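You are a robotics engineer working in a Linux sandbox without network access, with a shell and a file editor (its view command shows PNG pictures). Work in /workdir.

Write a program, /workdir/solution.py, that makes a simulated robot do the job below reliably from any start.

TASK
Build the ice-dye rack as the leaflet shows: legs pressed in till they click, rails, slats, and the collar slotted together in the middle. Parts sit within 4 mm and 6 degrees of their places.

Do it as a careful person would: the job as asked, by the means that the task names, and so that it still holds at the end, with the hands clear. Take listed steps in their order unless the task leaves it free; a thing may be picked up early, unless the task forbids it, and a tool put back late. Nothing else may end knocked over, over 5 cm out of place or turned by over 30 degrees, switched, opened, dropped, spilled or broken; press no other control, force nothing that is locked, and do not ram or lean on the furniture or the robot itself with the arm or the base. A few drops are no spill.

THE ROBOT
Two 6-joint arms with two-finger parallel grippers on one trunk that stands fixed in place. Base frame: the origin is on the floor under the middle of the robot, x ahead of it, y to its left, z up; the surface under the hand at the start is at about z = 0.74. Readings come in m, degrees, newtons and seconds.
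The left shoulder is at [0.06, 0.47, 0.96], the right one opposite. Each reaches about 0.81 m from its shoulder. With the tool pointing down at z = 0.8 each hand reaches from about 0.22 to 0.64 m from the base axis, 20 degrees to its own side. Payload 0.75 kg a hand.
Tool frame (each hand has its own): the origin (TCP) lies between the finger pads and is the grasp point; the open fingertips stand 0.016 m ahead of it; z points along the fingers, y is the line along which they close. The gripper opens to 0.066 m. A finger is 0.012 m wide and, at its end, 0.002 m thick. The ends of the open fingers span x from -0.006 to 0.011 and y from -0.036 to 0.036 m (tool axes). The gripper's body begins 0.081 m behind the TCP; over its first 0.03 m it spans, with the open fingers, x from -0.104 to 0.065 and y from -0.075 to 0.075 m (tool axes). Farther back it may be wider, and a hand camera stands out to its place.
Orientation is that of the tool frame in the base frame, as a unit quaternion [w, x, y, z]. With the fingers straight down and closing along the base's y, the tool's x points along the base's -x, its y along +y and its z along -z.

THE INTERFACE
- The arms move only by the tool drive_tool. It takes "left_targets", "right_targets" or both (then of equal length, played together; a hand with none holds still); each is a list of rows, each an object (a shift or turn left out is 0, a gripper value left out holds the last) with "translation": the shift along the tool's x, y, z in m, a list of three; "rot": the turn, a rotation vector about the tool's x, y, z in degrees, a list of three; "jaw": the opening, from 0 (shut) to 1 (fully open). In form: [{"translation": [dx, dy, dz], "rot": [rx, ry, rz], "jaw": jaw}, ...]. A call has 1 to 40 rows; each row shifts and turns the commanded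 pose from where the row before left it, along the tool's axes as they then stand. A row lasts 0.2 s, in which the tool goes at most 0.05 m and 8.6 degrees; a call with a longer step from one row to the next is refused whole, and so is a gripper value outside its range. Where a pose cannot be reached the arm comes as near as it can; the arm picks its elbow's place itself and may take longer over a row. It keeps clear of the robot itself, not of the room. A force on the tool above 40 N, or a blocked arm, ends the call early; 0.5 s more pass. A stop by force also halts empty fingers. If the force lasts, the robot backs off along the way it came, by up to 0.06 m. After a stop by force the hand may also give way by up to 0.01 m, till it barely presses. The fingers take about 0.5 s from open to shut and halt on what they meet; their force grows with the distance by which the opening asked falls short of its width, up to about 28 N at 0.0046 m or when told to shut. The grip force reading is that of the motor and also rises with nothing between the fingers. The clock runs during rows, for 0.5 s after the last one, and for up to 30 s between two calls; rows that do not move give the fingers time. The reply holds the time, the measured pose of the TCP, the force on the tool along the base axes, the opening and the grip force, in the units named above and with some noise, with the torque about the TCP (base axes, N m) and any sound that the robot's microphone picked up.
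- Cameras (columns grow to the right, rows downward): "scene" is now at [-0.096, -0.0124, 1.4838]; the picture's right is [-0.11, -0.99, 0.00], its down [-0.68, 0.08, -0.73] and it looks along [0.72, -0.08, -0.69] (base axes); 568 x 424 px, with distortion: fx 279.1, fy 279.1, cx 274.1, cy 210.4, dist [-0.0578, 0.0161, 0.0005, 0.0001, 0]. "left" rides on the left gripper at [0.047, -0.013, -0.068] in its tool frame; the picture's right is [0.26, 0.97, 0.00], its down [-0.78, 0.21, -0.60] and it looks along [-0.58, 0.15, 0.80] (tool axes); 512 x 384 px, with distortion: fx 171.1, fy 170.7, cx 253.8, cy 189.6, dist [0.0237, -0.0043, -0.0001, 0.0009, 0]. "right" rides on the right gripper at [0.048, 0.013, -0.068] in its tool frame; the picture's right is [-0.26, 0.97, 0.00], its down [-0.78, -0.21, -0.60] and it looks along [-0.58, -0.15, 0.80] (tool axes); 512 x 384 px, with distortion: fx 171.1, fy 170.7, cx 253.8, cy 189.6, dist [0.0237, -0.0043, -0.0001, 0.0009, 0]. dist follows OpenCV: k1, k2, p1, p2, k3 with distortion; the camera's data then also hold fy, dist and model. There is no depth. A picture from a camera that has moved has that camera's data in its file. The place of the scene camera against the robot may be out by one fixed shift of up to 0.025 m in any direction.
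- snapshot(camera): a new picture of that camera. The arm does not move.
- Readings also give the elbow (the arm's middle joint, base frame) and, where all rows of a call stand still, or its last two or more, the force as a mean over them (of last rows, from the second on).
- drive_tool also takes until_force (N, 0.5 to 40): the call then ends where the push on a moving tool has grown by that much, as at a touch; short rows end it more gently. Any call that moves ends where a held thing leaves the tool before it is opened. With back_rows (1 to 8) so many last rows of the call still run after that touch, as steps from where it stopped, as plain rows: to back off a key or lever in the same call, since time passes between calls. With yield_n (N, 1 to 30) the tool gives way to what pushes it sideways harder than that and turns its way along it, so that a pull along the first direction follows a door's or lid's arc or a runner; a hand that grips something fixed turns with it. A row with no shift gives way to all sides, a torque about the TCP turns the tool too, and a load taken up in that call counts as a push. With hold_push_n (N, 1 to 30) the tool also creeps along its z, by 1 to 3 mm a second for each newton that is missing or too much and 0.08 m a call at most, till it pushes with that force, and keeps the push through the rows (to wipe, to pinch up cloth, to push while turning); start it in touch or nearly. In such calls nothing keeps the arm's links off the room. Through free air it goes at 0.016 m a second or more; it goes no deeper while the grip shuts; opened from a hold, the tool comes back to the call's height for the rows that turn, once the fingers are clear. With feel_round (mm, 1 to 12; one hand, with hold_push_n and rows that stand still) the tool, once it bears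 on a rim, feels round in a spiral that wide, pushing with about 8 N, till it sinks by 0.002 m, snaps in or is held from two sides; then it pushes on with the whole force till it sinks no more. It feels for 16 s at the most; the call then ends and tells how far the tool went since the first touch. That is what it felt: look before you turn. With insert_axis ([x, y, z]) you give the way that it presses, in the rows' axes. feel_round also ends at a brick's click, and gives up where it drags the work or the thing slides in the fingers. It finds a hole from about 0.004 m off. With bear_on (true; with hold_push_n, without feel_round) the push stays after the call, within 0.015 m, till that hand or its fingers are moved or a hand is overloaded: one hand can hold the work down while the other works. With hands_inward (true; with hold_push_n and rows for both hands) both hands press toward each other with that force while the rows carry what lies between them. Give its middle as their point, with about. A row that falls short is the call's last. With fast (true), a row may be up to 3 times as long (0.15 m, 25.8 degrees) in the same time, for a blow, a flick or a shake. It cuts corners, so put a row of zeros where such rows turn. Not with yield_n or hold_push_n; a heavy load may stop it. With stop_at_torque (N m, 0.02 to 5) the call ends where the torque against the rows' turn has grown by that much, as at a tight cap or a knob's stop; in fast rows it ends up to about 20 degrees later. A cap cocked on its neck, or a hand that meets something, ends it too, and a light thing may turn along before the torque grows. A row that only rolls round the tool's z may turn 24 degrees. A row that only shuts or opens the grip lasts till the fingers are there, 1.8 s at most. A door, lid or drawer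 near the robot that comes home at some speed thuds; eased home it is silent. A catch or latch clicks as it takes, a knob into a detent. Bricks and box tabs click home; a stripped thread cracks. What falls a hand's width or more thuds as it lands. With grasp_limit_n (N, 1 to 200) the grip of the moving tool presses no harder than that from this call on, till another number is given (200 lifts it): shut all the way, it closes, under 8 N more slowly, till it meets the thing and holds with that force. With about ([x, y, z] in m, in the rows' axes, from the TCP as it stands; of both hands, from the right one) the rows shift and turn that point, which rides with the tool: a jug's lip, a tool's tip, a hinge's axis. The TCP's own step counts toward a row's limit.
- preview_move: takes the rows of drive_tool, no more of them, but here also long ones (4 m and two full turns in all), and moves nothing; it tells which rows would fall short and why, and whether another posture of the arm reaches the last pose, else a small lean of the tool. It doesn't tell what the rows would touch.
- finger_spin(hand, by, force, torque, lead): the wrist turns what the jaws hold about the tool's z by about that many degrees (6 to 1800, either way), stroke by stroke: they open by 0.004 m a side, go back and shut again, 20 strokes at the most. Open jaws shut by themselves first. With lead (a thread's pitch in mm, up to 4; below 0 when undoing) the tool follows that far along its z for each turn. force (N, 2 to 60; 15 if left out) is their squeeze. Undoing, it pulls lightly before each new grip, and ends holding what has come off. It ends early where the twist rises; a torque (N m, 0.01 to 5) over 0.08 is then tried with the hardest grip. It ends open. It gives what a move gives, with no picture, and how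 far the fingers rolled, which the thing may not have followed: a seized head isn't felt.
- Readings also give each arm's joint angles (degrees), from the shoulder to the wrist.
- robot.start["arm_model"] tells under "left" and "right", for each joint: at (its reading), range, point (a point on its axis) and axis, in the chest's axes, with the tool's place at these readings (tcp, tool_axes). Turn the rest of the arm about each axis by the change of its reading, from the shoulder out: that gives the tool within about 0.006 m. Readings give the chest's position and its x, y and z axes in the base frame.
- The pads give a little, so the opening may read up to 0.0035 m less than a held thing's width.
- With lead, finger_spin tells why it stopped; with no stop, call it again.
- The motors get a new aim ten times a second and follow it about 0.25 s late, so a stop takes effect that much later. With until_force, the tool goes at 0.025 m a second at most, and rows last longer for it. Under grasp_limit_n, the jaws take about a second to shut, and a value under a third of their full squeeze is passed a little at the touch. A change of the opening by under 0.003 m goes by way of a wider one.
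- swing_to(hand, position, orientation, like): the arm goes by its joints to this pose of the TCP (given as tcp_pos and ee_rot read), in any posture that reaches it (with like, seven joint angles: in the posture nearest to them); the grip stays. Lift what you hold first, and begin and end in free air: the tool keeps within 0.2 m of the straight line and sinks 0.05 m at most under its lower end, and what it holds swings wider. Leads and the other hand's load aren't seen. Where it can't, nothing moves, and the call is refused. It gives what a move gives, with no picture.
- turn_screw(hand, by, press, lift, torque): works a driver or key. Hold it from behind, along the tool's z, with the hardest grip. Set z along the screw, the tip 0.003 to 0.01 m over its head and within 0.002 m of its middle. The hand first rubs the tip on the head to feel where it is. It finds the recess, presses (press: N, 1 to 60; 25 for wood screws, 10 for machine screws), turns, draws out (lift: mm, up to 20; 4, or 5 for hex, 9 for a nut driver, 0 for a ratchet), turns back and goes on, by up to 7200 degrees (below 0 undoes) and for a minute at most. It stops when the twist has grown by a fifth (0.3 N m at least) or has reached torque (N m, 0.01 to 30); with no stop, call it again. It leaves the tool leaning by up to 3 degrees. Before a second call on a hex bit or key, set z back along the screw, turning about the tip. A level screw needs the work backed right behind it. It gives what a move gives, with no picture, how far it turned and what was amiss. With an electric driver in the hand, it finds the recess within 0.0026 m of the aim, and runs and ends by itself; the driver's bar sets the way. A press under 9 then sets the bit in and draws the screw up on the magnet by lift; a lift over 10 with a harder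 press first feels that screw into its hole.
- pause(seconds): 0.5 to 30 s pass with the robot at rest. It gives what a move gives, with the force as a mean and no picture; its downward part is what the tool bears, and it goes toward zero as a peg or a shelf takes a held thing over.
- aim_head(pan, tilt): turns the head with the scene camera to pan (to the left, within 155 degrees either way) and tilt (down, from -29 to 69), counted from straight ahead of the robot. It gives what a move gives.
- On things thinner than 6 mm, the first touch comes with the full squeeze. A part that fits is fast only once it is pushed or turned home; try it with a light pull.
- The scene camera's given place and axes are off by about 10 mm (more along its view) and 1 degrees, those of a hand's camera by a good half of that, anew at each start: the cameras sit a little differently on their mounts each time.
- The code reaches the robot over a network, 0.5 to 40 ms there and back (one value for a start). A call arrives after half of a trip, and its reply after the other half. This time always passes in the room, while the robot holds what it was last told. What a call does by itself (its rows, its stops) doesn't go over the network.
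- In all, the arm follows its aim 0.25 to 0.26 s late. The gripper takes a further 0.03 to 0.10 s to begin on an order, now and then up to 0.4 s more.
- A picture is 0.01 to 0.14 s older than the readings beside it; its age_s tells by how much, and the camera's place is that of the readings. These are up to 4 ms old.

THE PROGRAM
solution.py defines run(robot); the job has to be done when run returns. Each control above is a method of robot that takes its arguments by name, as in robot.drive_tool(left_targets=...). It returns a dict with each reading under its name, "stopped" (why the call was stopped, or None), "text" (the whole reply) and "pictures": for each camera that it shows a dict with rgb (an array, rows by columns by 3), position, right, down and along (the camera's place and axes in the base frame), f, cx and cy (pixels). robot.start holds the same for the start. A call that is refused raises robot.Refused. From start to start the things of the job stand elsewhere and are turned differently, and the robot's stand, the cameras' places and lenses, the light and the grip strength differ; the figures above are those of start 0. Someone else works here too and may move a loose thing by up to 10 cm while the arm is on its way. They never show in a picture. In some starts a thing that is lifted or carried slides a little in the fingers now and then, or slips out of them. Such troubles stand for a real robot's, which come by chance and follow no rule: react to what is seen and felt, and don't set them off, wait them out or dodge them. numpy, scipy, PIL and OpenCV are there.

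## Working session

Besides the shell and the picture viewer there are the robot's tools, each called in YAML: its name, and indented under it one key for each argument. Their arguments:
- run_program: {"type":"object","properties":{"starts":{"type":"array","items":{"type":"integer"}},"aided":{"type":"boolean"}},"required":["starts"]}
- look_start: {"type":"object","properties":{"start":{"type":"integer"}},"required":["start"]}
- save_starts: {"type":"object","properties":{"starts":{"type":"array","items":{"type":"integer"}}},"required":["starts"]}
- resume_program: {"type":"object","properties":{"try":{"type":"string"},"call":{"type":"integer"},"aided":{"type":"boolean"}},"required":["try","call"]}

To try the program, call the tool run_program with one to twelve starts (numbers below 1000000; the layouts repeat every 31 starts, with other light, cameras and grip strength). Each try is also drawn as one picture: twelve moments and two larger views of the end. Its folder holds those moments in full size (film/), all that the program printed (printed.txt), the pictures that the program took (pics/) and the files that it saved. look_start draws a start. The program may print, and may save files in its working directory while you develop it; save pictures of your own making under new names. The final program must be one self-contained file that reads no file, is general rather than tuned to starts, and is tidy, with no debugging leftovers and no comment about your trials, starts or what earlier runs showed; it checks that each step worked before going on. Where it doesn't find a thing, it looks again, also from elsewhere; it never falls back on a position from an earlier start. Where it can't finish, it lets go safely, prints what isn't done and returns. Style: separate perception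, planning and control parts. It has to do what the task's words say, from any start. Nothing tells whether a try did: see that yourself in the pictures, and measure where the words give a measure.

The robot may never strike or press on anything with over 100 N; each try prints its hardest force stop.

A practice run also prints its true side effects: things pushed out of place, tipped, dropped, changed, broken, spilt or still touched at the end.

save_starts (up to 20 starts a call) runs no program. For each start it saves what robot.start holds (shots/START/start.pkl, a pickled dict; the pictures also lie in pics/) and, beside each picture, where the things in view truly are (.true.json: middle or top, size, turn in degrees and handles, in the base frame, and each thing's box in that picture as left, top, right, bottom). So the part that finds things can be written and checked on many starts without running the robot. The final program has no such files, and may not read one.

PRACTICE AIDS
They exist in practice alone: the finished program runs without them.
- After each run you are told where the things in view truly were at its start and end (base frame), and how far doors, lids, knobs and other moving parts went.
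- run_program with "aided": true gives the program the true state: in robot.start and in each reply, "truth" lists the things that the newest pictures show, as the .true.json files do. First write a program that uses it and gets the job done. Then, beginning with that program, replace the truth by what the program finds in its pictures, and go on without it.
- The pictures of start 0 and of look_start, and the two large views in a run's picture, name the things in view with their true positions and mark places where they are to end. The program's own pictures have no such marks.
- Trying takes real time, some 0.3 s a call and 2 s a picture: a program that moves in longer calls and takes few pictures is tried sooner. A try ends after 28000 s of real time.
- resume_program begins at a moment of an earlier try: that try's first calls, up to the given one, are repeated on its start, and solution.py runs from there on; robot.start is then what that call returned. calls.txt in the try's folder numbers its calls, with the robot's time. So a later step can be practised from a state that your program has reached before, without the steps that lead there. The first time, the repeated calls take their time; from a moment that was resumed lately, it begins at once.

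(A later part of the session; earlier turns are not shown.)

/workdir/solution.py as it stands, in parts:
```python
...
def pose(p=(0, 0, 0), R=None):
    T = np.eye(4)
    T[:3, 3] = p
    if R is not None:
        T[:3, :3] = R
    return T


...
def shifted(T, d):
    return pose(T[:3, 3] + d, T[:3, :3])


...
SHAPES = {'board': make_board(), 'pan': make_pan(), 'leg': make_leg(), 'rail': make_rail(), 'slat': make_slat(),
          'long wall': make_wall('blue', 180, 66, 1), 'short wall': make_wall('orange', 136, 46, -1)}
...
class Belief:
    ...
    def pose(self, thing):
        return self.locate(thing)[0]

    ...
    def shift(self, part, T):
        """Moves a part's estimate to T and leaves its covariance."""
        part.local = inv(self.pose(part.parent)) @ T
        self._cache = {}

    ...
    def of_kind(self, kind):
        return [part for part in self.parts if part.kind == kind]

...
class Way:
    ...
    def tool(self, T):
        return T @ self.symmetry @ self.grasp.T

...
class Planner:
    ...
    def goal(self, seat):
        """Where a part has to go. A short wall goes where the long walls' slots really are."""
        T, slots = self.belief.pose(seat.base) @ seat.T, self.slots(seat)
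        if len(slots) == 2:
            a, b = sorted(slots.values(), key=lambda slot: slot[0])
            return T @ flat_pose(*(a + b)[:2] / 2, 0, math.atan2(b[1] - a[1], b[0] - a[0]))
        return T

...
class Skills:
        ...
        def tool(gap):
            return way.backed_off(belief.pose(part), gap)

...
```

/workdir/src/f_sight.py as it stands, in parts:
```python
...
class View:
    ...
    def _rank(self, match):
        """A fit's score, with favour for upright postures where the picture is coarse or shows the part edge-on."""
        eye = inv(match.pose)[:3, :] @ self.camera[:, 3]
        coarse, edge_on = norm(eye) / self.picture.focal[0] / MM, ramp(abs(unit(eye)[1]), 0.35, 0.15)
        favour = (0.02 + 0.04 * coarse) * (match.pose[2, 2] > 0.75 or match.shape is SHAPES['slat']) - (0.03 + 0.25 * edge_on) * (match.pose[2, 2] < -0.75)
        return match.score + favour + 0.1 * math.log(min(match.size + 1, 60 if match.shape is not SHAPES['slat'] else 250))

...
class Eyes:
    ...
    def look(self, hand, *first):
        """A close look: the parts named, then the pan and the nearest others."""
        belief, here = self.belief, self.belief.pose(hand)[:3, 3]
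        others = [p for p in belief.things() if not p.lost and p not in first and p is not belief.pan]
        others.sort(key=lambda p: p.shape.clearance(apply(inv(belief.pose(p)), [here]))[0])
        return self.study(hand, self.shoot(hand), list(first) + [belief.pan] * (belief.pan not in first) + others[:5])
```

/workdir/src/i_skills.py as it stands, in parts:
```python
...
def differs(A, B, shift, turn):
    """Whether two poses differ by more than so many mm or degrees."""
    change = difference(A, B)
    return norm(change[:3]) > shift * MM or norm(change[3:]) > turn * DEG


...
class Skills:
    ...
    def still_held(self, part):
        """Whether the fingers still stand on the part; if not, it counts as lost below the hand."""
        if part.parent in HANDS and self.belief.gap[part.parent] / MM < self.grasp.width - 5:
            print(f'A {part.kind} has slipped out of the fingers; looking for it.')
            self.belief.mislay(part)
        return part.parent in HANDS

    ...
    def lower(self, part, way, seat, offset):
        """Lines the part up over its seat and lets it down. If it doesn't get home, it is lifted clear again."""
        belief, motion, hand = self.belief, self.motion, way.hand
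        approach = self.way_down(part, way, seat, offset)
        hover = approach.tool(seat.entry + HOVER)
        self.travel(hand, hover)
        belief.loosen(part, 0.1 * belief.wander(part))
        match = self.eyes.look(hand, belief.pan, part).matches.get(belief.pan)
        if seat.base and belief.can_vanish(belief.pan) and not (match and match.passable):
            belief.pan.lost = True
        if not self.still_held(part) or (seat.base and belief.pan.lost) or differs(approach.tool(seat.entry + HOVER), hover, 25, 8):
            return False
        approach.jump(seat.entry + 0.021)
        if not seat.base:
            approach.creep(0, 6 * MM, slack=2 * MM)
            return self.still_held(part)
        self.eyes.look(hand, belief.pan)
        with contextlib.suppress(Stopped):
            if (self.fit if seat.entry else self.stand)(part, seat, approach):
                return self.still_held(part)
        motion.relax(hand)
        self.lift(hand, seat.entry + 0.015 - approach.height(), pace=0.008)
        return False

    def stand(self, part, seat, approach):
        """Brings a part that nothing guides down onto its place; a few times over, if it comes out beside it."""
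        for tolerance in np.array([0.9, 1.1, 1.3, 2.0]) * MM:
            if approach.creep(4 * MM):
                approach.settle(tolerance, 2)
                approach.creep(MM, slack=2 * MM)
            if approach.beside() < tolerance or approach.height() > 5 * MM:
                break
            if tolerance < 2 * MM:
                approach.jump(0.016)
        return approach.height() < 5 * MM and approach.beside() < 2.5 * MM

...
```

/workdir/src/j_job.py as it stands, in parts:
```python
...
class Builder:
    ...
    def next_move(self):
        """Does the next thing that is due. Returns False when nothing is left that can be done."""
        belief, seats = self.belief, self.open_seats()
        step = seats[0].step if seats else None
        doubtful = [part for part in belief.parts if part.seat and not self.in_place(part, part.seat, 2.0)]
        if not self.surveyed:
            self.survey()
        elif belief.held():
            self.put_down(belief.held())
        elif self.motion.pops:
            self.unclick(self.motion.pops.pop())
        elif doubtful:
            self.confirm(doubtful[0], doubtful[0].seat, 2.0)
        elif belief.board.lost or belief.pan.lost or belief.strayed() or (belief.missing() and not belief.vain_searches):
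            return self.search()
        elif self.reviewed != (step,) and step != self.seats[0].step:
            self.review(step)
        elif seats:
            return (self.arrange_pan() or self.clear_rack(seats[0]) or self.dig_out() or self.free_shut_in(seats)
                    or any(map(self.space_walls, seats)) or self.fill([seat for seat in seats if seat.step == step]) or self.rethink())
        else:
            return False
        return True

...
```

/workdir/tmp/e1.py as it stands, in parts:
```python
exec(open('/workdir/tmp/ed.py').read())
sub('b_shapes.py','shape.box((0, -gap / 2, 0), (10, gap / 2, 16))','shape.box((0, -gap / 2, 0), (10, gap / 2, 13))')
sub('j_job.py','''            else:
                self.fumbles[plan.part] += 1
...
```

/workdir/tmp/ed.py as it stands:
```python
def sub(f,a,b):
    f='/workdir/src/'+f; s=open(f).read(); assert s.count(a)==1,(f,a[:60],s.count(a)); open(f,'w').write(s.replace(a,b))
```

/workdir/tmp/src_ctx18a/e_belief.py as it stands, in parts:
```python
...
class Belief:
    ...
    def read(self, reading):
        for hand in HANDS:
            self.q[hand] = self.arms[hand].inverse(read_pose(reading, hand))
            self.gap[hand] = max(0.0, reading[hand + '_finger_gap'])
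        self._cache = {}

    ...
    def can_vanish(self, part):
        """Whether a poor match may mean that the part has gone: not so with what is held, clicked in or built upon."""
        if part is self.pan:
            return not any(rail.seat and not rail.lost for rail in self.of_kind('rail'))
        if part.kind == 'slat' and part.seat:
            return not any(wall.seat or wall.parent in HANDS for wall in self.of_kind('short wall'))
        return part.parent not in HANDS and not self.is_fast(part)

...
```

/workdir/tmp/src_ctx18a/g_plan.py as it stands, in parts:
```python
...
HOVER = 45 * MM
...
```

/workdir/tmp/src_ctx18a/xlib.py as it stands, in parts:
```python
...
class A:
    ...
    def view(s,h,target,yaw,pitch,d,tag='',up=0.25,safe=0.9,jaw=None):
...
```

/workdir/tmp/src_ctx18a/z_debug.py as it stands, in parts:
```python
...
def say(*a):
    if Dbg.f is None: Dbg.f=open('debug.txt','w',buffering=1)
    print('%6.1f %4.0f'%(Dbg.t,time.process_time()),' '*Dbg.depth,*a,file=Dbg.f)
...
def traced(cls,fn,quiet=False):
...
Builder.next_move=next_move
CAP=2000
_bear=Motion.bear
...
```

```bash
cd /workdir && cat > tmp/f3.py <<'EOF'


traced(Builder,'find_pan')
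_seen=collections.Counter(); _lower=Skills.lower
def lower(self,part,way,seat,offset):
    b=self.belief
    done=sum(bool(p.seat) for p in b.of_kind(part.kind))
    key=(part.kind,done)
    if seat.base and key in (('leg',2),('rail',1),('slat',1)) and not _seen[key]:
        _seen[key]=1
        pan=b.pose(b.pan); say('TEST PAN SHIFT'); side=np.sign(way.tool(self.planner.goal(seat))[1,3]+1e-6)
        b.shift(b.pan,shifted(pan,np.array({'leg':[-0.03,0.08*side,0],'rail':[0.03,0.05*side,0],'slat':[0.04,0.06*side,0]}[part.kind])))
    return _lower(self,part,way,seat,offset)
Skills.lower=lower
EOF
./mk.sh src/z_debug.py tmp/f3.py && sed -i 's/^CAP=2000/CAP=620/' solution.py
```

```text
(no output)
```

run_program:
  starts: [1269,1146]
  aided: true

```text
start 1269: the program ran to its end; ended at 624 s after 540 calls; force stops 0; side effects: none; picture: runs/056_start1269/film.png
truly, at the start (base frame, m): drip pan middle [0.527, 0.015, 0.761], turned -90.0 degrees; notched rail middle [0.339, 0.33, 0.76], turned 105.0 degrees; notched rail middle [0.422, 0.29, 0.76], turned -90.0 degrees; rack slat middle [0.599, 0.412, 0.755], turned -75.0 degrees; rack slat middle [0.557, 0.34, 0.761], turned -90.0 degrees; rack slat middle [0.557, 0.295, 0.761], turned -90.0 degrees; rack slat middle [0.557, 0.25, 0.761], turned -90.0 degrees; rack slat middle [0.557, 0.205, 0.761], turned -90.0 degrees; long collar wall middle [0.361, -0.201, 0.769], turned 67.0 degrees; short collar wall middle [0.55, -0.31, 0.769], turned -91.0 degrees; long collar wall middle [0.443, -0.26, 0.769], turned -90.0 degrees; short collar wall middle [0.397, -0.383, 0.769], turned -94.0 degrees; rack leg middle [0.405, -0.018, 0.781], turned 100.0 degrees; rack leg middle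 [0.353, -0.056, 0.781], turned -69.0 degrees; rack leg middle [0.694, -0.283, 0.772], turned -125.0 degrees; rack leg middle [0.662, -0.175, 0.781], turned -162.0 degrees
truly, at the end (base frame, m): drip pan middle [0.433, 0.024, 0.761], turned -91.0 degrees; notched rail middle [0.5, 0.022, 0.821], turned -91.0 degrees; notched rail middle [0.365, 0.024, 0.821], turned -91.0 degrees; rack slat middle [0.599, 0.412, 0.755], turned -75.0 degrees; rack slat middle [0.557, 0.34, 0.761], turned -90.0 degrees; rack slat middle [0.557, 0.295, 0.761], turned -90.0 degrees; rack slat middle [0.557, 0.25, 0.761], turned -90.0 degrees; rack slat middle [0.432, -0.049, 0.83], turned -90.0 degrees; long collar wall middle [0.373, -0.245, 0.769], turned 75.0 degrees; short collar wall middle [0.55, -0.31, 0.769], turned -91.0 degrees; long collar wall middle [0.443, -0.26, 0.769], turned -90.0 degrees; short collar wall middle [0.397, -0.383, 0.769], turned -94.0 degrees; rack leg middle [0.363, -0.08, 0.791], turned 129.0 degrees; rack leg middle [0.499, -0.082, 0.791], turned -130.0 degrees; rack leg middle [0.367, 0.13, 0.791], turned -96.0 degrees; rack leg middle [0.503, 0.128, 0.791], turned -149.0 degrees
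The pan is not where it was; looking for it.
A rail does not seem to sit well; doing it over.
A rail does not seem to sit well; doing it over.
A slat does not seem to sit well; doing it over.
Not done: 4 x slat, 2 x long wall, 2 x short wall

start 1146: the program ran to its end; ended at 633 s after 461 calls; force stops 0; side effects: none; picture: runs/056_start1146/film.png
truly, at the start (base frame, m): drip pan middle [0.478, -0.035, 0.761], turned -90.0 degrees; notched rail middle [0.299, 0.143, 0.76], turned -78.0 degrees; notched rail middle [0.372, 0.24, 0.76], turned -90.0 degrees; rack slat middle [0.507, 0.335, 0.761], turned -90.0 degrees; rack slat middle [0.507, 0.29, 0.761], turned -90.0 degrees; rack slat middle [0.507, 0.245, 0.761], turned -90.0 degrees; rack slat middle [0.507, 0.2, 0.761], turned -90.0 degrees; rack slat middle [0.484, 0.145, 0.761], turned 94.0 degrees; long collar wall middle [0.295, -0.355, 0.769], turned -103.0 degrees; short collar wall middle [0.518, -0.34, 0.769], turned -180.0 degrees; long collar wall middle [0.388, -0.393, 0.769], turned 102.0 degrees; short collar wall middle [0.518, -0.4, 0.769], turned -180.0 degrees; rack leg middle [0.475, -0.438, 0.781], turned -46.0 degrees; rack leg middle [0.633, -0.286, 0.772], turned -154.0 degrees; rack leg middle [0.331, -0.234, 0.781], turned -172.0 degrees; rack leg middle [0.657, -0.323, 0.749], turned -87.0 degrees
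truly, at the end (base frame, m): drip pan middle [0.38, -0.032, 0.761], turned -90.0 degrees; notched rail middle [0.448, -0.031, 0.821], turned 90.0 degrees; notched rail middle [0.311, -0.032, 0.821], turned -90.0 degrees; rack slat middle [0.41, -0.133, 0.81], turned -87.0 degrees; rack slat middle [0.507, 0.29, 0.761], turned -90.0 degrees; rack slat middle [0.507, 0.245, 0.761], turned -90.0 degrees; rack slat middle [0.507, 0.2, 0.761], turned -90.0 degrees; rack slat middle [0.381, -0.103, 0.83], turned -90.0 degrees; long collar wall middle [0.295, -0.355, 0.769], turned -103.0 degrees; short collar wall middle [0.518, -0.34, 0.769], turned -180.0 degrees; long collar wall middle [0.388, -0.393, 0.769], turned 102.0 degrees; short collar wall middle [0.518, -0.4, 0.769], turned -180.0 degrees; rack leg middle [0.311, 0.072, 0.791], turned -46.0 degrees; rack leg middle [0.447, 0.073, 0.791], turned -137.0 degrees; rack leg middle [0.312, -0.138, 0.791], turned -169.0 degrees; rack leg middle [0.448, -0.137, 0.791], turned -81.0 degrees
The pan is not where it was; looking for it.
The pan is not where it was; looking for it.
A rail does not seem to sit well; doing it over.
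A rail does not seem to sit well; doing it over.
A slat does not seem to sit well; doing it over.
A slat does not seem to sit well; doing it over.
Not done: 2 x rail, 5 x slat, 2 x long wall, 2 x short wall
```

```bash
cd /workdir; for s in 1269 1146; do echo == $s; grep -v "steer\|grip\|bear\|ANCHOR" runs/056_start$s/debug.txt | sed 's/ d\[[^]]*\] \[[^]]*\]//g; s/\[site[^]]*\][^]]*\]//g' | cut -c1-170 | grep -v "release\|< move\|< take = True" | awk '/TEST PAN/{c++; n=(c==1?9:44)} n>0{print; n--}'; done
```

```text
== 1269
 259.2   28    TEST PAN SHIFT
 259.2   28    > lower le18 r seat(leg -105 -68) [ 0.  0.  0. -0.  0.  0.]
 266.6   28     look 43 right pa1:0.11/0.4 bad le18:0.62/0.4 lo5:0.93/0.6 lo4:0.74/0.2 sh7:0.67/0.1
 266.6   28    < lower = False
 266.6   28    > find_pan left
 272.2   29     look 44 scene bo0:0.71/0.9 pa1:0.75/1.0 ra2:0.85/1.0 ra3:0.79/1.0 lo4:0.91/1.0 lo5:0.93/1.0 sh7:0.85/1.0 sh8:0.90/1.0 sl10:0.95/1.0 sl11:0.95/1.0 sl12:0.9
 272.2   29    > lower le18 r seat(leg -105 -68) [ 0.  0.  0. -0. -0.  0.]
 276.0   29     look 45 right pa1:0.87/0.3 le18:0.42/0.4 bad le17:0.87/0.8
 277.3   29     look 46 right pa1:0.88/0.3 le17:0.86/0.8
 406.1   34    TEST PAN SHIFT
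 406.1   34    > lower ra2 l seat(rail 0 68) [ 0. -0.  0. -0. -0.  0.]
 408.8   34     look 66 left pa1:0.07/0.2 bad ra2:0.76/0.6 le20:0.00/0.2 bad
 410.1   34     look 67 left pa1:0.04/0.3 bad
 418.5   34     DESCENDED True h -2.2 beside 0.7 []
 418.5   34    < lower = True
 422.6   35     look 68 left pa1:0.12/0.3 bad ra2:0.32/0.7 LOST le17:0.14/0.8 bad le20:0.00/0.2 bad
 422.6   35    ACCEPT? ra2 [ 0.   0.1 -0.2] 0.3 mm 0.1 deg
 422.6   35    > confirm ra2 seat(rail 0 68) 0.4
 422.6   35     > inspect ra2 2
 425.0   35      look 69 left bo0:0.87/0.5 pa1:0.11/0.6 bad ra2:0.46/1.0 LOST ra3:0.01/0.6 LOST sl12:0.98/0.9 sl13:0.96/0.6 sl14:0.88/0.2 le17:0.06/0.8 bad le18:0.15/0.8 
 428.0   35      look 70 left bo0:0.88/0.4 pa1:0.13/0.7 LOST ra2:0.54/1.0 LOST ra3:0.01/0.6 LOST sl13:0.96/0.3 sl14:0.99/1.0 le17:0.25/1.0 bad le19:0.07/1.0 bad le20:0.06
 433.3   35      look 71 left bo0:0.53/0.3 pa1:0.17/0.6 LOST ra2:0.59/0.6 LOST ra3:0.01/0.8 LOST lo4:0.89/0.4 lo5:0.83/0.1 sl13:0.97/1.0 sl14:0.97/0.9 le19:0.27/0.4 bad l
 440.3   36      look 72 right bo0:0.51/0.5 pa1:0.08/0.6 LOST ra2:0.35/1.0 LOST ra3:0.00/0.8 LOST sl13:0.89/0.2 sl14:0.95/0.5 le17:0.21/1.0 bad le18:0.03/0.8 bad le19:0.2
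 440.3   36     > reseat ra2 seat(rail 0 68)
 440.3   36  > confirm ra3 seat(rail 0 -68) 2
 440.3   36   > inspect ra3 2
 447.7   36    look 73 left bo0:0.69/0.3 pa1:0.12/0.5 LOST ra2:0.79/0.6 ra3:0.04/0.9 LOST sl11:0.98/0.7 sl12:0.99/1.0 sl13:0.99/1.0 sl14:0.98/0.8 le17:0.16/0.8 bad le18:0
 454.1   37    look 74 right bo0:0.83/0.4 pa1:0.11/0.5 LOST ra2:0.90/0.5 ra3:0.51/0.9 LOST sl13:0.76/0.4 sl14:0.69/0.5 le18:0.14/1.0 bad le19:0.37/0.2 bad le20:0.32/1.0 b
 461.3   37    look 75 left bo0:0.78/0.4 pa1:0.18/0.6 LOST ra2:0.85/0.4 ra3:0.00/1.0 LOST sl14:0.98/0.8 le17:0.32/0.6 bad le18:0.02/1.0 bad le19:0.14/0.8 bad le20:0.11/1.
 464.3   37    look 76 left bo0:0.75/0.2 pa1:0.18/0.5 LOST ra2:0.89/0.5 ra3:0.05/0.9 LOST sl11:0.90/0.1 sl12:0.98/0.7 sl13:0.99/1.0 sl14:0.98/0.9 le17:0.18/0.8 bad le18:0
 464.3   37   > reseat ra3 seat(rail 0 -68)
 464.3   37  > search
 467.8   47   look 77 left bo0:0.73/0.4 pa1:0.67/0.7 ra2:0.85/0.8 ra3:0.00/0.8 LOST sl13:0.99/1.0 sl14:0.99/1.0 le17:0.21/0.8 bad le18:0.09/1.0 bad le19:0.35/0.8 bad le20
 480.1   56   look 78 left bo0:0.73/0.2 pa1:0.69/0.6 ra2:0.89/0.9 ra3:0.01/0.8 LOST sl11:0.99/1.0 sl12:0.99/1.0 sl13:0.98/0.9 sl14:0.97/0.7 le17:0.85/0.3 le19:0.60/0.1 le
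 491.1   56   look 79 left bo0:0.52/0.3 pa1:0.66/0.6 ra2:0.88/0.8 ra3:0.90/0.9 sl11:0.98/1.0 sl12:0.98/0.9 sl13:0.97/0.7 sl14:0.94/0.4 le18:0.71/0.3 le19:0.56/0.8 bad le2
 491.1   56  < search = True
 491.1   56  > review 3
 492.7   56   look 80 left bo0:0.51/0.3 pa1:0.87/0.6 ra2:0.79/1.0 ra3:0.89/0.6 lo5:0.89/0.5 sl12:0.84/0.1 sl13:0.98/1.0 sl14:0.98/0.8 le18:0.83/0.4 le19:0.42/0.8 bad
 499.2   57   look 81 right bo0:0.68/0.3 pa1:0.77/0.6 ra2:0.85/0.9 ra3:0.89/0.6 lo4:0.88/0.2 lo5:0.92/0.4 sh7:0.72/0.1 sl14:0.97/0.8 le17:0.74/0.7 le18:0.77/0.3 le20:0.84
 499.2   57  < pan_place (seat(rail 0 -68) seat(rail 0 68) seat(slat -72 0) seat(slat -36 0) seat(slat 0 0) seat(slat 36 0) seat(slat 72 0) seat(long wall 0 -46) seat(lon
 499.2   58  > move plan c0.4 ra3 l -> l seat(rail 0 -68)
 503.8   58   > take ra3 l
 506.9   58    look 82 left ra3:0.82/0.6 pa1:0.93/0.3 ra2:0.81/0.4 le18:0.52/0.2 bad
 508.5   58    look 83 left ra3:0.81/0.7 pa1:0.86/0.3 ra2:0.83/0.5 le18:0.62/0.2
 515.2   58   > deliver ra3 seat(rail 0 -68)
 515.2   58    > lower ra3 l seat(rail 0 -68) [ 0.  0.  0. -0. -0. -0.]
 516.1   59     look 84 left pa1:0.94/0.2 ra3:0.77/0.6 ra2:0.83/0.4 le17:0.84/0.2
 517.5   59     look 85 left pa1:0.95/0.1 ra2:0.82/0.5
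 526.1   59     DESCENDED True h 3.2 beside 2.5 []
 526.1   59    < lower = True
 530.8   59     look 86 left pa1:0.96/0.3 ra3:0.86/0.6 ra2:0.83/0.4 le18:0.76/0.2
 530.8   59    ACCEPT? ra3 [0.8 0.5 0.1] 0.9 mm 0.3 deg
 530.8   59  > move plan c0.0 ra2 l -> l seat(rail 0 68)
== 1146
 159.0   28    TEST PAN SHIFT
 159.0   28    > lower le19 r seat(leg -105 68) [ 0.  0. -0.  0. -0.  0.]
 160.3   28     look 27 right pa1:0.15/0.4 bad le19:0.83/0.4 lo4:0.90/0.4 lo5:0.94/0.4 sh8:0.83/0.6
 160.3   28    < lower = False
 160.3   28    > find_pan left
 162.4   28     look 28 scene bo0:0.81/1.0 pa1:0.73/1.0 ra2:0.84/1.0 ra3:0.84/1.0 lo4:0.89/1.0 lo5:0.93/1.0 sh7:0.91/1.0 sh8:0.87/1.0 sl10:0.95/1.0 sl11:0.95/1.0 sl12:0.9
 162.4   28    > lower le19 r seat(leg -105 68) [ 0.  0. -0. -0. -0.  0.]
 165.5   28     look 29 right pa1:0.94/0.4 le19:0.73/0.4 lo4:0.90/0.2 lo5:0.87/0.1 sh8:0.88/0.4
 167.4   28     look 30 right pa1:0.92/0.4 lo4:0.91/0.2 lo5:0.78/0.0 sh8:0.91/0.2
 294.6   34    TEST PAN SHIFT
 294.6   34    > lower ra2 l seat(rail 0 68) [ 0.  0.  0. -0.  0.  0.]
 297.4   35     look 49 left pa1:0.07/0.5 bad ra2:0.73/0.5 le18:0.11/0.3 bad ra3:0.02/0.7 LOST
 297.4   35    < lower = False
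 297.4   35    > find_pan right
 302.0   35     look 50 scene bo0:0.85/1.0 pa1:0.17/0.9 LOST ra2:0.77/0.9 ra3:0.01/1.0 LOST lo4:0.86/1.0 lo5:0.95/1.0 sh7:0.88/1.0 sh8:0.87/1.0 sl10:0.95/1.0 sl11:0.95/1.
 305.5   36     look 51 right bo0:0.66/0.3 pa1:0.75/0.5 ra3:0.02/0.6 LOST lo4:0.83/0.1 lo5:0.95/0.4 sh8:0.89/1.0 sl10:0.79/0.8 le18:0.08/1.0 bad le19:0.00/1.0 bad
 308.4   36    > lower ra2 l seat(rail 0 68) [ 0.  0.  0. -0. -0.  0.]
 311.8   36     look 52 left pa1:0.57/0.5 ra2:0.69/0.5 le18:0.36/0.7 bad
 313.1   36     look 53 left pa1:0.71/0.4 le18:0.58/0.3 bad
 321.4   36     DESCENDED True h 0.2 beside 1.1 []
 321.4   36    < lower = True
 326.0   36     look 54 left pa1:0.61/0.6 ra2:0.81/0.9 le19:0.63/0.2 le18:0.36/0.7 bad
 326.0   36    ACCEPT? ra2 [-0.4  0.4  0.1] 0.5 mm 0.4 deg
 326.0   36  > confirm ra3 seat(rail 0 -68) 2
 326.0   36   > inspect ra3 2
 332.1   36    look 55 right bo0:0.88/0.2 pa1:0.62/0.5 ra2:0.87/0.6 ra3:0.84/1.0 sl10:0.92/0.5 sl11:0.96/0.6 le18:0.80/0.3 le20:0.70/0.2
 338.3   37    look 56 left bo0:0.82/0.3 pa1:0.79/0.4 ra2:0.82/0.7 ra3:0.85/1.0 sl10:0.99/1.0 sl11:0.96/0.3 le18:0.82/0.3 le19:0.62/0.2 le20:0.68/0.4
 338.3   37  > review 4
 345.5   37   look 57 right bo0:0.70/0.3 pa1:0.84/0.5 ra2:0.89/0.7 ra3:0.89/0.7 lo4:0.85/0.1 lo5:0.96/0.3 sl10:0.98/1.0 le18:0.83/0.3
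 352.4   37   look 58 left bo0:0.73/0.3 pa1:0.79/0.6 ra2:0.68/0.7 ra3:0.87/0.7 sl10:0.98/1.0 sl11:0.98/1.0 sl13:0.83/0.1 le18:0.73/0.3 le20:0.73/0.3
 352.4   37  < pan_place (seat(slat -72 0) seat(slat -36 0) seat(slat 0 0) seat(slat 36 0) seat(slat 72 0) seat(long wall 0 -46) seat(long wall 0 46) seat(short wall -66 
 352.4   38  > move plan c3.0 sl10 l HANDOVER -> r seat(slat -72 0)
 352.4   38   > take sl10 l
 358.5   38    look 59 left sl10:0.99/1.0 pa1:0.77/0.5 ra3:0.87/0.5 sl11:0.98/0.6 le17:0.82/0.4 sl13:0.98/0.7
 359.9   38    look 60 left sl10:0.99/0.9 pa1:0.78/0.3 le18:0.62/0.1 sl11:0.98/0.5 ra3:0.92/0.4 sl13:0.98/0.5
 366.2   38   > deliver sl10 seat(slat -72 0)
 366.2   38    > hand_over sl10 plan c2.4 sl10 l HANDOVER -> r seat(slat -72 0)
 378.0   38     look 61 left pa1:0.67/0.4 ra2:0.81/1.0 ra3:0.83/0.8 le17:0.69/0.2 le20:0.61/0.2
 378.0   38     > take sl10 r
 381.4   38      look 62 right sl10:0.87/0.8 pa1:0.70/0.3 ra2:0.79/0.3 ra3:0.91/0.3 le18:0.43/0.2 bad
 383.1   38      look 63 right sl10:0.69/0.8 bad pa1:0.73/0.3 ra3:0.84/0.4 ra2:0.87/0.4 le18:0.33/0.2 bad
 393.7   39    > lower sl10 r seat(slat -72 0) [-0.  0.  0.  0. -0. -0.]
 397.3   39     look 64 right pa1:0.77/0.3 ra2:0.08/0.0 bad ra3:0.90/0.7 le18:0.81/0.3
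 398.5   39     look 65 right pa1:0.80/0.3 ra2:0.73/0.2 ra3:0.90/0.6 le18:0.79/0.4
 406.7   39     DESCENDED True h -0.1 beside 0.7 []
 406.7   39    < lower = True
 410.8   39     look 66 right pa1:0.77/0.4 sl10:0.92/0.8 ra2:0.80/0.1 ra3:0.89/0.8 le20:0.79/0.3 le18:0.79/0.3
 410.8   39    ACCEPT? sl10 [-0.1  1.3 -0.1] 1.3 mm 0.5 deg
 410.8   39  > move plan c1.4 sl14 l -> l seat(slat -36 0)
 413.8   39   > take sl14 l
 415.8   39    look 67 left sl14:0.99/1.0 sl12:0.99/0.8 sl13:0.98/0.5 sl11:0.98/0.6
 417.2   39    look 68 left sl14:0.96/1.0 sl12:0.98/0.5 sl13:0.98/0.6 sl11:0.97/0.5
 423.6   39   > deliver sl14 seat(slat -36 0)
 423.6   39    TEST PAN SHIFT
 423.6   39    > lower sl14 l seat(slat -36 0) [-0. -0.  0. -0.  0. -0.]
 429.7   40     look 69 left pa1:0.05/0.4 bad ra2:0.00/0.1 bad sl10:0.02/0.7 LOST le17:0.00/0.2 bad ra3:0.00/0.9 LOST
 431.5   40     look 70 left pa1:0.05/0.6 bad ra2:0.00/0.1 bad le17:0.00/0.2 bad le20:0.00/0.8 bad le18:0.00/0.6 bad
 441.0   40     DESCENDED False h 8.2 beside 51.6 []
 442.6   40    < lower = False
 442.6   40    > hand_over sl14 plan c4.7 sl14 l HANDOVER -> r seat(slat -36 0)
 454.7   40     look 71 left pa1:0.09/0.6 bad ra2:0.00/0.4 bad le18:0.00/0.7 bad
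 454.7   40     > take sl14 r
 457.9   40      look 72 right sl14:0.89/0.7 pa1:0.11/0.1 bad le18:0.01/0.5 bad
 459.4   40      look 73 right sl14:0.62/0.9 pa1:0.06/0.2 bad ra2:0.00/0.2 bad le18:0.33/0.7 bad le17:0.01/0.2 bad
 469.4   40    > lower sl14 r seat(slat -36 0) [ 0.  0.  0. -0.  0.  0.]
 475.1   41     look 74 right pa1:0.09/0.3 bad ra2:0.00/0.4 bad le18:0.11/0.7 bad
 476.4   41     look 75 right pa1:0.12/0.3 bad ra2:0.00/0.5 LOST le19:0.00/0.7 bad le20:0.13/0.1 bad le18:0.13/0.7 bad
 484.8   41     DESCENDED True h -0.8 beside 0.6 []
 484.8   41    < lower = True
 489.3   41     look 76 right pa1:0.11/0.4 bad sl14:0.59/0.8 le19:0.00/0.5 bad le20:0.06/0.7 bad le18:0.07/0.7 bad
 489.3   41    ACCEPT? sl14 [ 0.1  0.2 -0. ] 0.2 mm 0.1 deg
 489.3   41  > confirm ra2 seat(rail 0 68) 2
 489.3   41   > inspect ra2 2
 493.4   41    look 77 right bo0:0.88/0.4 pa1:0.07/0.8 LOST ra2:0.00/1.0 LOST ra3:0.01/0.5 LOST lo4:0.93/0.4 lo5:0.91/0.5 sl10:0.34/0.3 LOST sl14:0.60/0.7 le17:0.02/1.0 b
 496.4   42    look 78 right bo0:0.73/0.4 pa1:0.07/0.7 LOST ra2:0.00/1.0 LOST ra3:0.00/0.6 LOST lo4:0.92/0.1 sl10:0.02/1.0 LOST sl14:0.13/1.0 LOST le17:0.00/1.0 bad le19:
 501.1   42    look 79 right bo0:0.63/0.4 pa1:0.10/0.6 LOST ra2:0.00/0.6 LOST ra3:0.00/0.8 LOST lo4:0.80/0.6 sl10:0.07/0.9 LOST sl14:0.07/1.0 LOST le19:0.00/0.4 bad le20:
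 508.4   42    look 80 left bo0:0.64/0.3 pa1:0.13/0.8 LOST ra2:0.00/1.0 LOST ra3:0.09/0.5 LOST sl10:0.27/1.0 LOST sl14:0.14/1.0 LOST le17:0.03/1.0 bad le18:0.12/1.0 bad l
 508.4   42   > reseat ra2 seat(rail 0 68)
 508.4   42  > confirm ra3 seat(rail 0 -68) 2
 508.4   42   > inspect ra3 2
 515.5   43    look 81 right bo0:0.63/0.2 pa1:0.17/0.5 LOST ra2:0.00/0.6 LOST ra3:0.00/0.9 LOST sh8:0.95/0.8 sl10:0.23/0.6 LOST sl14:0.13/0.8 LOST le17:0.01/1.0 bad le18:
 518.6   43    look 82 right bo0:0.83/0.4 pa1:0.06/0.7 LOST ra2:0.00/0.5 LOST ra3:0.00/1.0 LOST sl10:0.11/1.0 LOST sl14:0.14/0.4 LOST le17:0.24/0.4 bad le18:0.17/1.0 bad 
 523.1   43    look 83 right bo0:0.68/0.3 pa1:0.03/0.5 LOST ra2:0.00/0.6 LOST ra3:0.00/0.8 LOST lo4:0.87/0.5 sl10:0.10/0.7 LOST sl14:0.12/0.9 LOST le18:0.00/0.7 bad le19:
 529.9   44    look 84 left bo0:0.65/0.4 pa1:0.05/0.5 LOST ra2:0.00/0.7 LOST ra3:0.00/1.0 LOST sl10:0.14/0.5 LOST sl14:0.15/0.7 LOST le18:0.01/1.0 bad le19:0.09/1.0 bad l
 529.9   44   > reseat ra3 seat(rail 0 -68)
 529.9   44  > confirm sl10 seat(slat -72 0) 2
 529.9   44   > inspect sl10 2
 536.0   44    look 85 right bo0:0.69/0.5 pa1:0.08/0.6 LOST ra2:0.00/0.4 LOST ra3:0.00/1.0 LOST lo4:0.93/0.4 lo5:0.97/0.9 sh7:0.93/1.0 sh8:0.92/0.6 sl10:0.46/1.0 LOST sl1
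 539.1   45    look 86 right bo0:0.70/0.5 pa1:0.13/0.8 LOST ra2:0.00/0.8 LOST ra3:0.00/0.9 LOST lo4:0.83/0.3 lo5:0.83/0.2 sh8:0.94/0.9 sl10:0.18/0.8 LOST sl14:0.15/1.0 LO
 544.0   45    look 87 right bo0:0.59/0.2 pa1:0.05/0.7 LOST ra2:0.00/0.9 LOST ra3:0.00/0.5 LOST lo4:0.91/1.0 sh8:0.91/1.0 sl10:0.23/1.0 LOST sl14:0.60/1.0 le17:0.02/0.6 b
 549.5   46    look 88 right bo0:0.80/0.4 pa1:0.07/0.7 LOST ra2:0.00/0.8 LOST ra3:0.00/0.8 LOST lo4:0.84/0.3 lo5:0.80/0.1 sl10:0.22/0.8 LOST sl14:0.36/1.0 LOST le17:0.11/
 549.5   46   > reseat sl10 seat(slat -72 0)
 549.5   46  > confirm sl14 seat(slat -36 0) 2
 549.5   46   > inspect sl14 2
 552.7   46    look 89 right bo0:0.58/0.4 pa1:0.08/0.6 LOST ra2:0.00/0.5 LOST ra3:0.00/0.9 LOST lo4:0.92/0.3 lo5:0.97/0.8 sh7:0.93/1.0 sh8:0.93/1.0 sl10:0.29/1.0 LOST sl1
 555.9   47    look 90 right bo0:0.76/0.5 pa1:0.10/0.8 LOST ra2:0.00/0.8 LOST ra3:0.00/0.9 LOST lo4:0.82/0.3 lo5:0.69/0.1 sl10:0.35/0.8 LOST sl14:0.86/0.8 le17:0.00/1.0 b
 555.9   47   > reseat sl14 seat(slat -36 0)
```

```bash
cd /workdir && python3 - <<'EOF'
exec(open('tmp/ed.py').read())
sub('i_skills.py','''        match = self.eyes.look(hand, belief.pan, part).matches.get(belief.pan)
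        if seat.base and belief.can_vanish(belief.pan) and not (match and match.passable):
            belief.pan.lost = True
        if not self.still_held(part) or (seat.base and belief.pan.lost) or differs(approach.tool(seat.entry + HOVER), hover, 25, 8):
''','''        view = self.eyes.look(hand, belief.pan, part)
        if not self.still_held(part) or (seat.base and self.pan_gone(view)) or differs(approach.tool(seat.entry + HOVER), hover, 25, 8):
''')
sub('i_skills.py','''        self.eyes.look(hand, belief.pan)
        with contextlib.suppress(Stopped):
''','''        if self.pan_gone(self.eyes.look(hand, belief.pan)):
            return False
        with contextlib.suppress(Stopped):
''')
sub('i_skills.py','''    def stand(self, part, seat, approach):
''','''    def pan_gone(self, view):
        """Whether a look from above fails to show the pan in its place. Under the rack, it may show too little to tell."""
        pan, match = self.belief.pan, view.matches.get(self.belief.pan)
        if not (match and match.passable):
            pan.lost |= self.belief.can_vanish(pan) or bool(match and match.seen > 0.15 and match.score < 0.25)
        return pan.lost

    def stand(self, part, seat, approach):
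''')
sub('j_job.py','''        elif doubtful:
''','''        elif doubtful and not belief.pan.lost:
''')
EOF
./mk.sh && cat tmp/mock.py | head -80; awk 'length>140{print FILENAME": "FNR": "length}' src/[a-w]_*.py
```

```text
# kinematic mock of the robot: exercises the job logic only.  usage: mock.py TROUBLE LAYOUT...
import sys; _argv=sys.argv; sys.argv=['x']
exec(open('/workdir/tmp/p1.py').read())
os.makedirs('/workdir/tmp/mockrun',exist_ok=True); os.chdir('/workdir/tmp/mockrun')
TROUBLE=float(_argv[1])
class Refused(Exception): pass
class FakeMatch: good=True; clear=True; seen=1.0; score=0.9
class FakeView:
    def __init__(s,parts): s.matches={p:FakeMatch() for p in parts if p.local is not None and not p.lost}
class Robot:
    Refused=Refused
    def __init__(s,layout):
        s.start=pickle.load(open(f'/workdir/shots/{layout}/start.pkl','rb')); s.truth=truth_belief(layout); s.t=0; s.gap={h:0.066 for h in HANDS}
        s.rng=np.random.default_rng(layout); s.hidden=[]; s.first=True; s.snapped=set()
    def aim_head(s,**k): pass
    def snapshot(s,camera): return {'pictures':{camera:{'rgb':np.zeros((4,4,3))}}}
    def swing_to(s,hand,position,orientation,like): assert len(like)==7; return s.drive_tool(**{hand+'_targets':[{}]})
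    def drive_tool(s,**k):
        B=Dbg.b; b=B.belief; r={'stopped':None,'text':''}; s.t+=0.5+0.2*max(map(len,k.values())); r['t']=s.t
        for key,rows in k.items():
            assert 1<=len(rows)<=40
            h=key.split('_')[0]
            for row in rows:
                assert norm(row.get('translation',0))<=0.05 and norm(row.get('rot',0))<=8.6
                if 'jaw' in row:
                    assert 0<=row['jaw']<=1
                    s.gap[h]=row['jaw']*0.066
                    if row['jaw']==0 and s.rng.random()>TROUBLE: s.gap[h]=(s.way.grasp.width-1.5)*MM
        held=b.held()
        if held and s.rng.random()<TROUBLE/10:
            s.gap[held.parent]=0; r['stopped']='slip'
            pl=next(B.planner.free_places(held,RESTING[held.kind][s.rng.integers(len(RESTING[held.kind]))],b.pose(held)[:2,3]))[1]
            s.hidden.append((held.kind,pl.T))
        elif s.rng.random()<TROUBLE/50: r['stopped']='force'
        for h in HANDS:
            T=b.arms[h].forward(B.motion.goal[h]); x,y,z,w=Rotation.from_matrix(T[:3,:3]).as_quat()
            r[h+'_tcp_pos']=T[:3,3]; r[h+'_ee_rot']=[w,x,y,z]; r[h+'_finger_gap']=s.gap[h]; r[h+'_ft_force']=[0,0,0]; r[h+'_joint angles']=[0]*7
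        if held and held.kind=='leg' and any(B.planner.off_seat(held,x)[0]<0.003 for x in B.seats[:4]): r['heard']='snap'
        return r
def fake_study(self,camera,data,parts,search=(),fallen=False):
    b,R=self.belief,self.robot
    if R.first:
        R.first=False
        for p,t in zip(b.parts,R.truth.parts):
            if t.local is not None: b.put(p,t.local,spread(1,0.3)); p.lost=False; p.sightings=3
    for kind,T in list(R.hidden):
        if kind in search and R.rng.random()<0.6:
            p=next(p for p in b.of_kind(kind) if p.lost); b.put(p,T,spread(1,0.3)); p.lost=False; p.seat=None; R.hidden=[x for x in R.hidden if x[1] is not T]
    for p in parts[:2]:
        if p.parent is b.pan and p.kind!='leg' and R.rng.random()<TROUBLE: b.shift(p,shifted(b.pose(p),EX*0.005))
    return FakeView(parts)
Eyes.study=fake_study
_mis=Belief.mislay
def mis(self,part):
    if part.parent not in HANDS: Dbg.b.robot.hidden.append((part.kind,self.pose(part)))
    _mis(self,part)
Belief.mislay=mis
_take=Skills.take
def take(self,part,way): self.motion.robot.way=way; return _take(self,part,way)
Skills.take=take
exec(compile(open('/workdir/src/z_debug.py').read().replace("pickle.dump((state(b)","0 and pickle.dump((state(b)").replace("pickle.dump({k:v","0 and pickle.dump({k:v"),'z_debug','exec'))
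for layout in map(int,_argv[2:]):
    Dbg.t=0; CAP=3000; Dbg.f=open(f'debug{layout}.txt','w',buffering=1); t=time.time(); R=Robot(layout); print(layout,end=' ',flush=True); run(R); print('   sim %.0f s, cpu %.0f s'%(R.t,time.time()-t),flush=True)
src/f_sight.py: 328: 155
src/g_plan.py: 298: 146
src/g_plan.py: 366: 142
src/g_plan.py: 409: 143
```

```bash
cd /workdir && python3 - <<'EOF'
exec(open('tmp/ed.py').read())
sub('f_sight.py','''        favour = (0.02 + 0.04 * coarse) * (match.pose[2, 2] > 0.75 or match.shape is SHAPES['slat']) - (0.03 + 0.25 * edge_on) * (match.pose[2, 2] < -0.75)
''','''        upright, upside_down = match.pose[2, 2] > 0.75 or match.shape is SHAPES['slat'], match.pose[2, 2] < -0.75
        favour = (0.02 + 0.04 * coarse) * upright - (0.03 + 0.25 * edge_on) * upside_down
''')
EOF
sed -i 's/class FakeMatch: good=True;/class FakeMatch: passable=True; good=True;/' tmp/mock.py
(python3 tmp/mock.py 0.03 29 3 > tmp/mk1.out 2>&1 & python3 tmp/mock.py 0.1 30 7 > tmp/mk2.out 2>&1; wait); cat tmp/mk1.out tmp/mk2.out | cut -c1-200 | uniq -c | tail -40; ./mk.sh; python3 -m pyflakes solution.py 2>/dev/null; cp solution.py tmp/final_057.py; diff tmp/final_050.py solution.py
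```

```text
      1 29 A leg has slipped out of the fingers; looking for it.
      1 The rack is built.
      1    sim 659 s, cpu 12 s
      1 3 A slat does not seem to sit well; doing it over.
      1 The rack is built.
      1    sim 600 s, cpu 9 s
      1 30 The rack is built.
      1    sim 630 s, cpu 11 s
      1 7 A slat does not seem to sit well; doing it over.
      1 A long wall does not seem to sit well; doing it over.
      1 A short wall has slipped out of the fingers; looking for it.
      1 The rack is built.
      1    sim 742 s, cpu 11 s
1304,1305d1303
<         if part is self.belief.pan and part.local is not None and match.pose[:3, 0] @ part.local[:3, 0] < 0:
<             match.start, match.pose = (T @ flat_pose(0, 0, 0, math.pi) for T in (match.start, match.pose))
1320c1318,1319
<         best = max((m for m in matches if m.clear and m.seen > 0.6 and self._rests(m)), key=lambda m: m.rank, default=None)
---
>         matches = [m for m in matches if m.clear and m.seen > 0.6 and self._rests(m) and not self._known(m, part)]
>         best = max(matches, key=lambda m: m.rank, default=None)
1323a1323,1327
>     def _known(self, match, but=None):
>         """Whether a fit shows a part that is accounted for already."""
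>         return any(coincide(p.shape, match.pose, self.belief.pose(p)) for p in self.belief.parts
>                    if p is not but and not p.lost and p.shape is match.shape)
> 
1340c1344,1345
<         favour = (0.02 + 0.04 * coarse) * (match.pose[2, 2] > 0.75 or match.shape is SHAPES['slat']) - (0.03 + 0.25 * edge_on) * (match.pose[2, 2] < -0.75)
---
>         upright, upside_down = match.pose[2, 2] > 0.75 or match.shape is SHAPES['slat'], match.pose[2, 2] < -0.75
>         favour = (0.02 + 0.04 * coarse) * upright - (0.03 + 0.25 * edge_on) * upside_down
1345,1346c1350,1351
<         heading, sight = rot(EZ * yaw_of(T)), T[:3, 3] - self.camera[:3, 3]
<         if kind in ('board', 'pan'):
---
>         heading, sight, blockers = rot(EZ * yaw_of(T)), T[:3, 3] - self.camera[:3, 3], self._blockers(part)
>         if kind == 'board':
1347a1353,1355
>         elif kind == 'pan':
>             doubt = spread(np.array([20, 20, 0.3]), np.array([0.03, 0.03, 4]))
>             T, blockers = self._moved_pan(T)
1358c1366
<         match = Match(self, SHAPES[kind], shifted(T, sight * (scale - 1)), doubt + J @ self.belief.P @ J.T, self._blockers(part))
---
>         match = Match(self, SHAPES[kind], shifted(T, sight * (scale - 1)), doubt + J @ self.belief.P @ J.T, blockers)
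1362a1371,1378
>     def _moved_pan(self, T):
>         """The pan at T, turned least from how it stood, and what may hide it once its load has come along."""
>         belief, pan = self.belief, self.belief.pan
>         if pan.local is not None and T[:3, 0] @ pan.local[:3, 0] < 0:
>             T = T @ flat_pose(0, 0, 0, math.pi)
>         return T, self.hands + [(p.shape, T @ p.local if p.parent is pan else belief.pose(p))
>                                 for p in belief.parts[2:] if p.parent is pan or not p.lost]
> 
1372c1388,1390
<         if not match.good or match.seen < 0.6 or match.score < score or match.balance < balance or not self._rests(match):
---
>         moved_pan = match.shape is SHAPES['pan'] and self.belief.pan.local is not None
>         shown = match.seen > (0.35 if moved_pan else 0.6)
>         if not match.good or not shown or match.score < score or match.balance < balance or not self._rests(match):
1375c1393
<         if amid_rack and self.name == 'scene' and not self.belief.vain_searches:
---
>         if amid_rack and self.name == 'scene' and not moved_pan and not self.belief.vain_searches:
1384,1385c1402
<         return (match.shape.colour == 'plain' or inside > 0.55) and not any(
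<             coincide(p.shape, match.pose, self.belief.pose(p)) for p in self.belief.parts if not p.lost and p.shape is match.shape)
---
>         return (match.shape.colour == 'plain' or inside > 0.55) and not self._known(match)
1529c1546
<     inner = ramp(outside, 1.5, -1.5) * (outside > -max(20, 2 * band))
---
>     inner = ramp(outside, 1.5, -1.5) * (kind != 'board' or outside > -2 * band)
2492,2493c2509,2510
<         self.eyes.look(hand, belief.pan, part)
<         if not self.still_held(part) or belief.pan.lost or differs(approach.tool(seat.entry + HOVER), hover, 25, 8):
---
>         view = self.eyes.look(hand, belief.pan, part)
>         if not self.still_held(part) or (seat.base and self.pan_gone(view)) or differs(approach.tool(seat.entry + HOVER), hover, 25, 8):
2499c2516,2517
<         self.eyes.look(hand, belief.pan)
---
>         if self.pan_gone(self.eyes.look(hand, belief.pan)):
>             return False
2506a2525,2531
>     def pan_gone(self, view):
>         """Whether a look from above fails to show the pan in its place. Under the rack, it may show too little to tell."""
>         pan, match = self.belief.pan, view.matches.get(self.belief.pan)
>         if not (match and match.passable):
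>             pan.lost |= self.belief.can_vanish(pan) or bool(match and match.seen > 0.15 and match.score < 0.25)
>         return pan.lost
> 
2575c2600
<         """The last resort for a part with no place to go: it is lowered where the hand parks, and let go of."""
---
>         """The last resort for a part with no way to be set down: it is lowered over a free place, and let go of."""
2577a2603,2605
>         here = self.belief.pose(part)[:3, 3]
>         for _, place in itertools.islice(self.planner.free_places(part, np.eye(3), here[:2] * (1, 0.75)), 1):
>             self.travel(hand, shifted(self.belief.pose(hand), (place.T[:3, 3] - here) * (1, 1, 0)))
2635c2663
<         elif doubtful:
---
>         elif doubtful and not belief.pan.lost:
2637c2665
<         elif belief.board.lost or belief.pan.lost or belief.strayed():
---
>         elif belief.board.lost or belief.pan.lost or belief.strayed() or (belief.missing() and not belief.vain_searches):
2675a2704
>         self.pan_moves *= not belief.pan.lost
2697a2727,2740
>     def find_pan(self, hand):
>         """Looks for a pan that has moved while a part was carried: from the head, then with the hand that is free."""
>         belief = self.belief
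>         print('The pan is not where it was; looking for it.')
>         self.pan_moves = 0
>         self.skills.park(*HANDS)
>         self.eyes.sweep('scene', ['pan'])
>         views = (T for viewer, T in self.planner.viewpoints(belief.pose(belief.pan)[:3, 3], 0.24) if viewer == hand)
>         for T in itertools.islice(views, 3):
>             if belief.pan.lost:
>                 self.skills.visit(hand, T)
>                 self.eyes.sweep(hand, ['pan'])
>         self.skills.park(hand)
> 
2885a2929,2930
>             if self.belief.pan.lost and seat.base and skills.still_held(part):
>                 self.find_pan(OTHER[part.parent])
```

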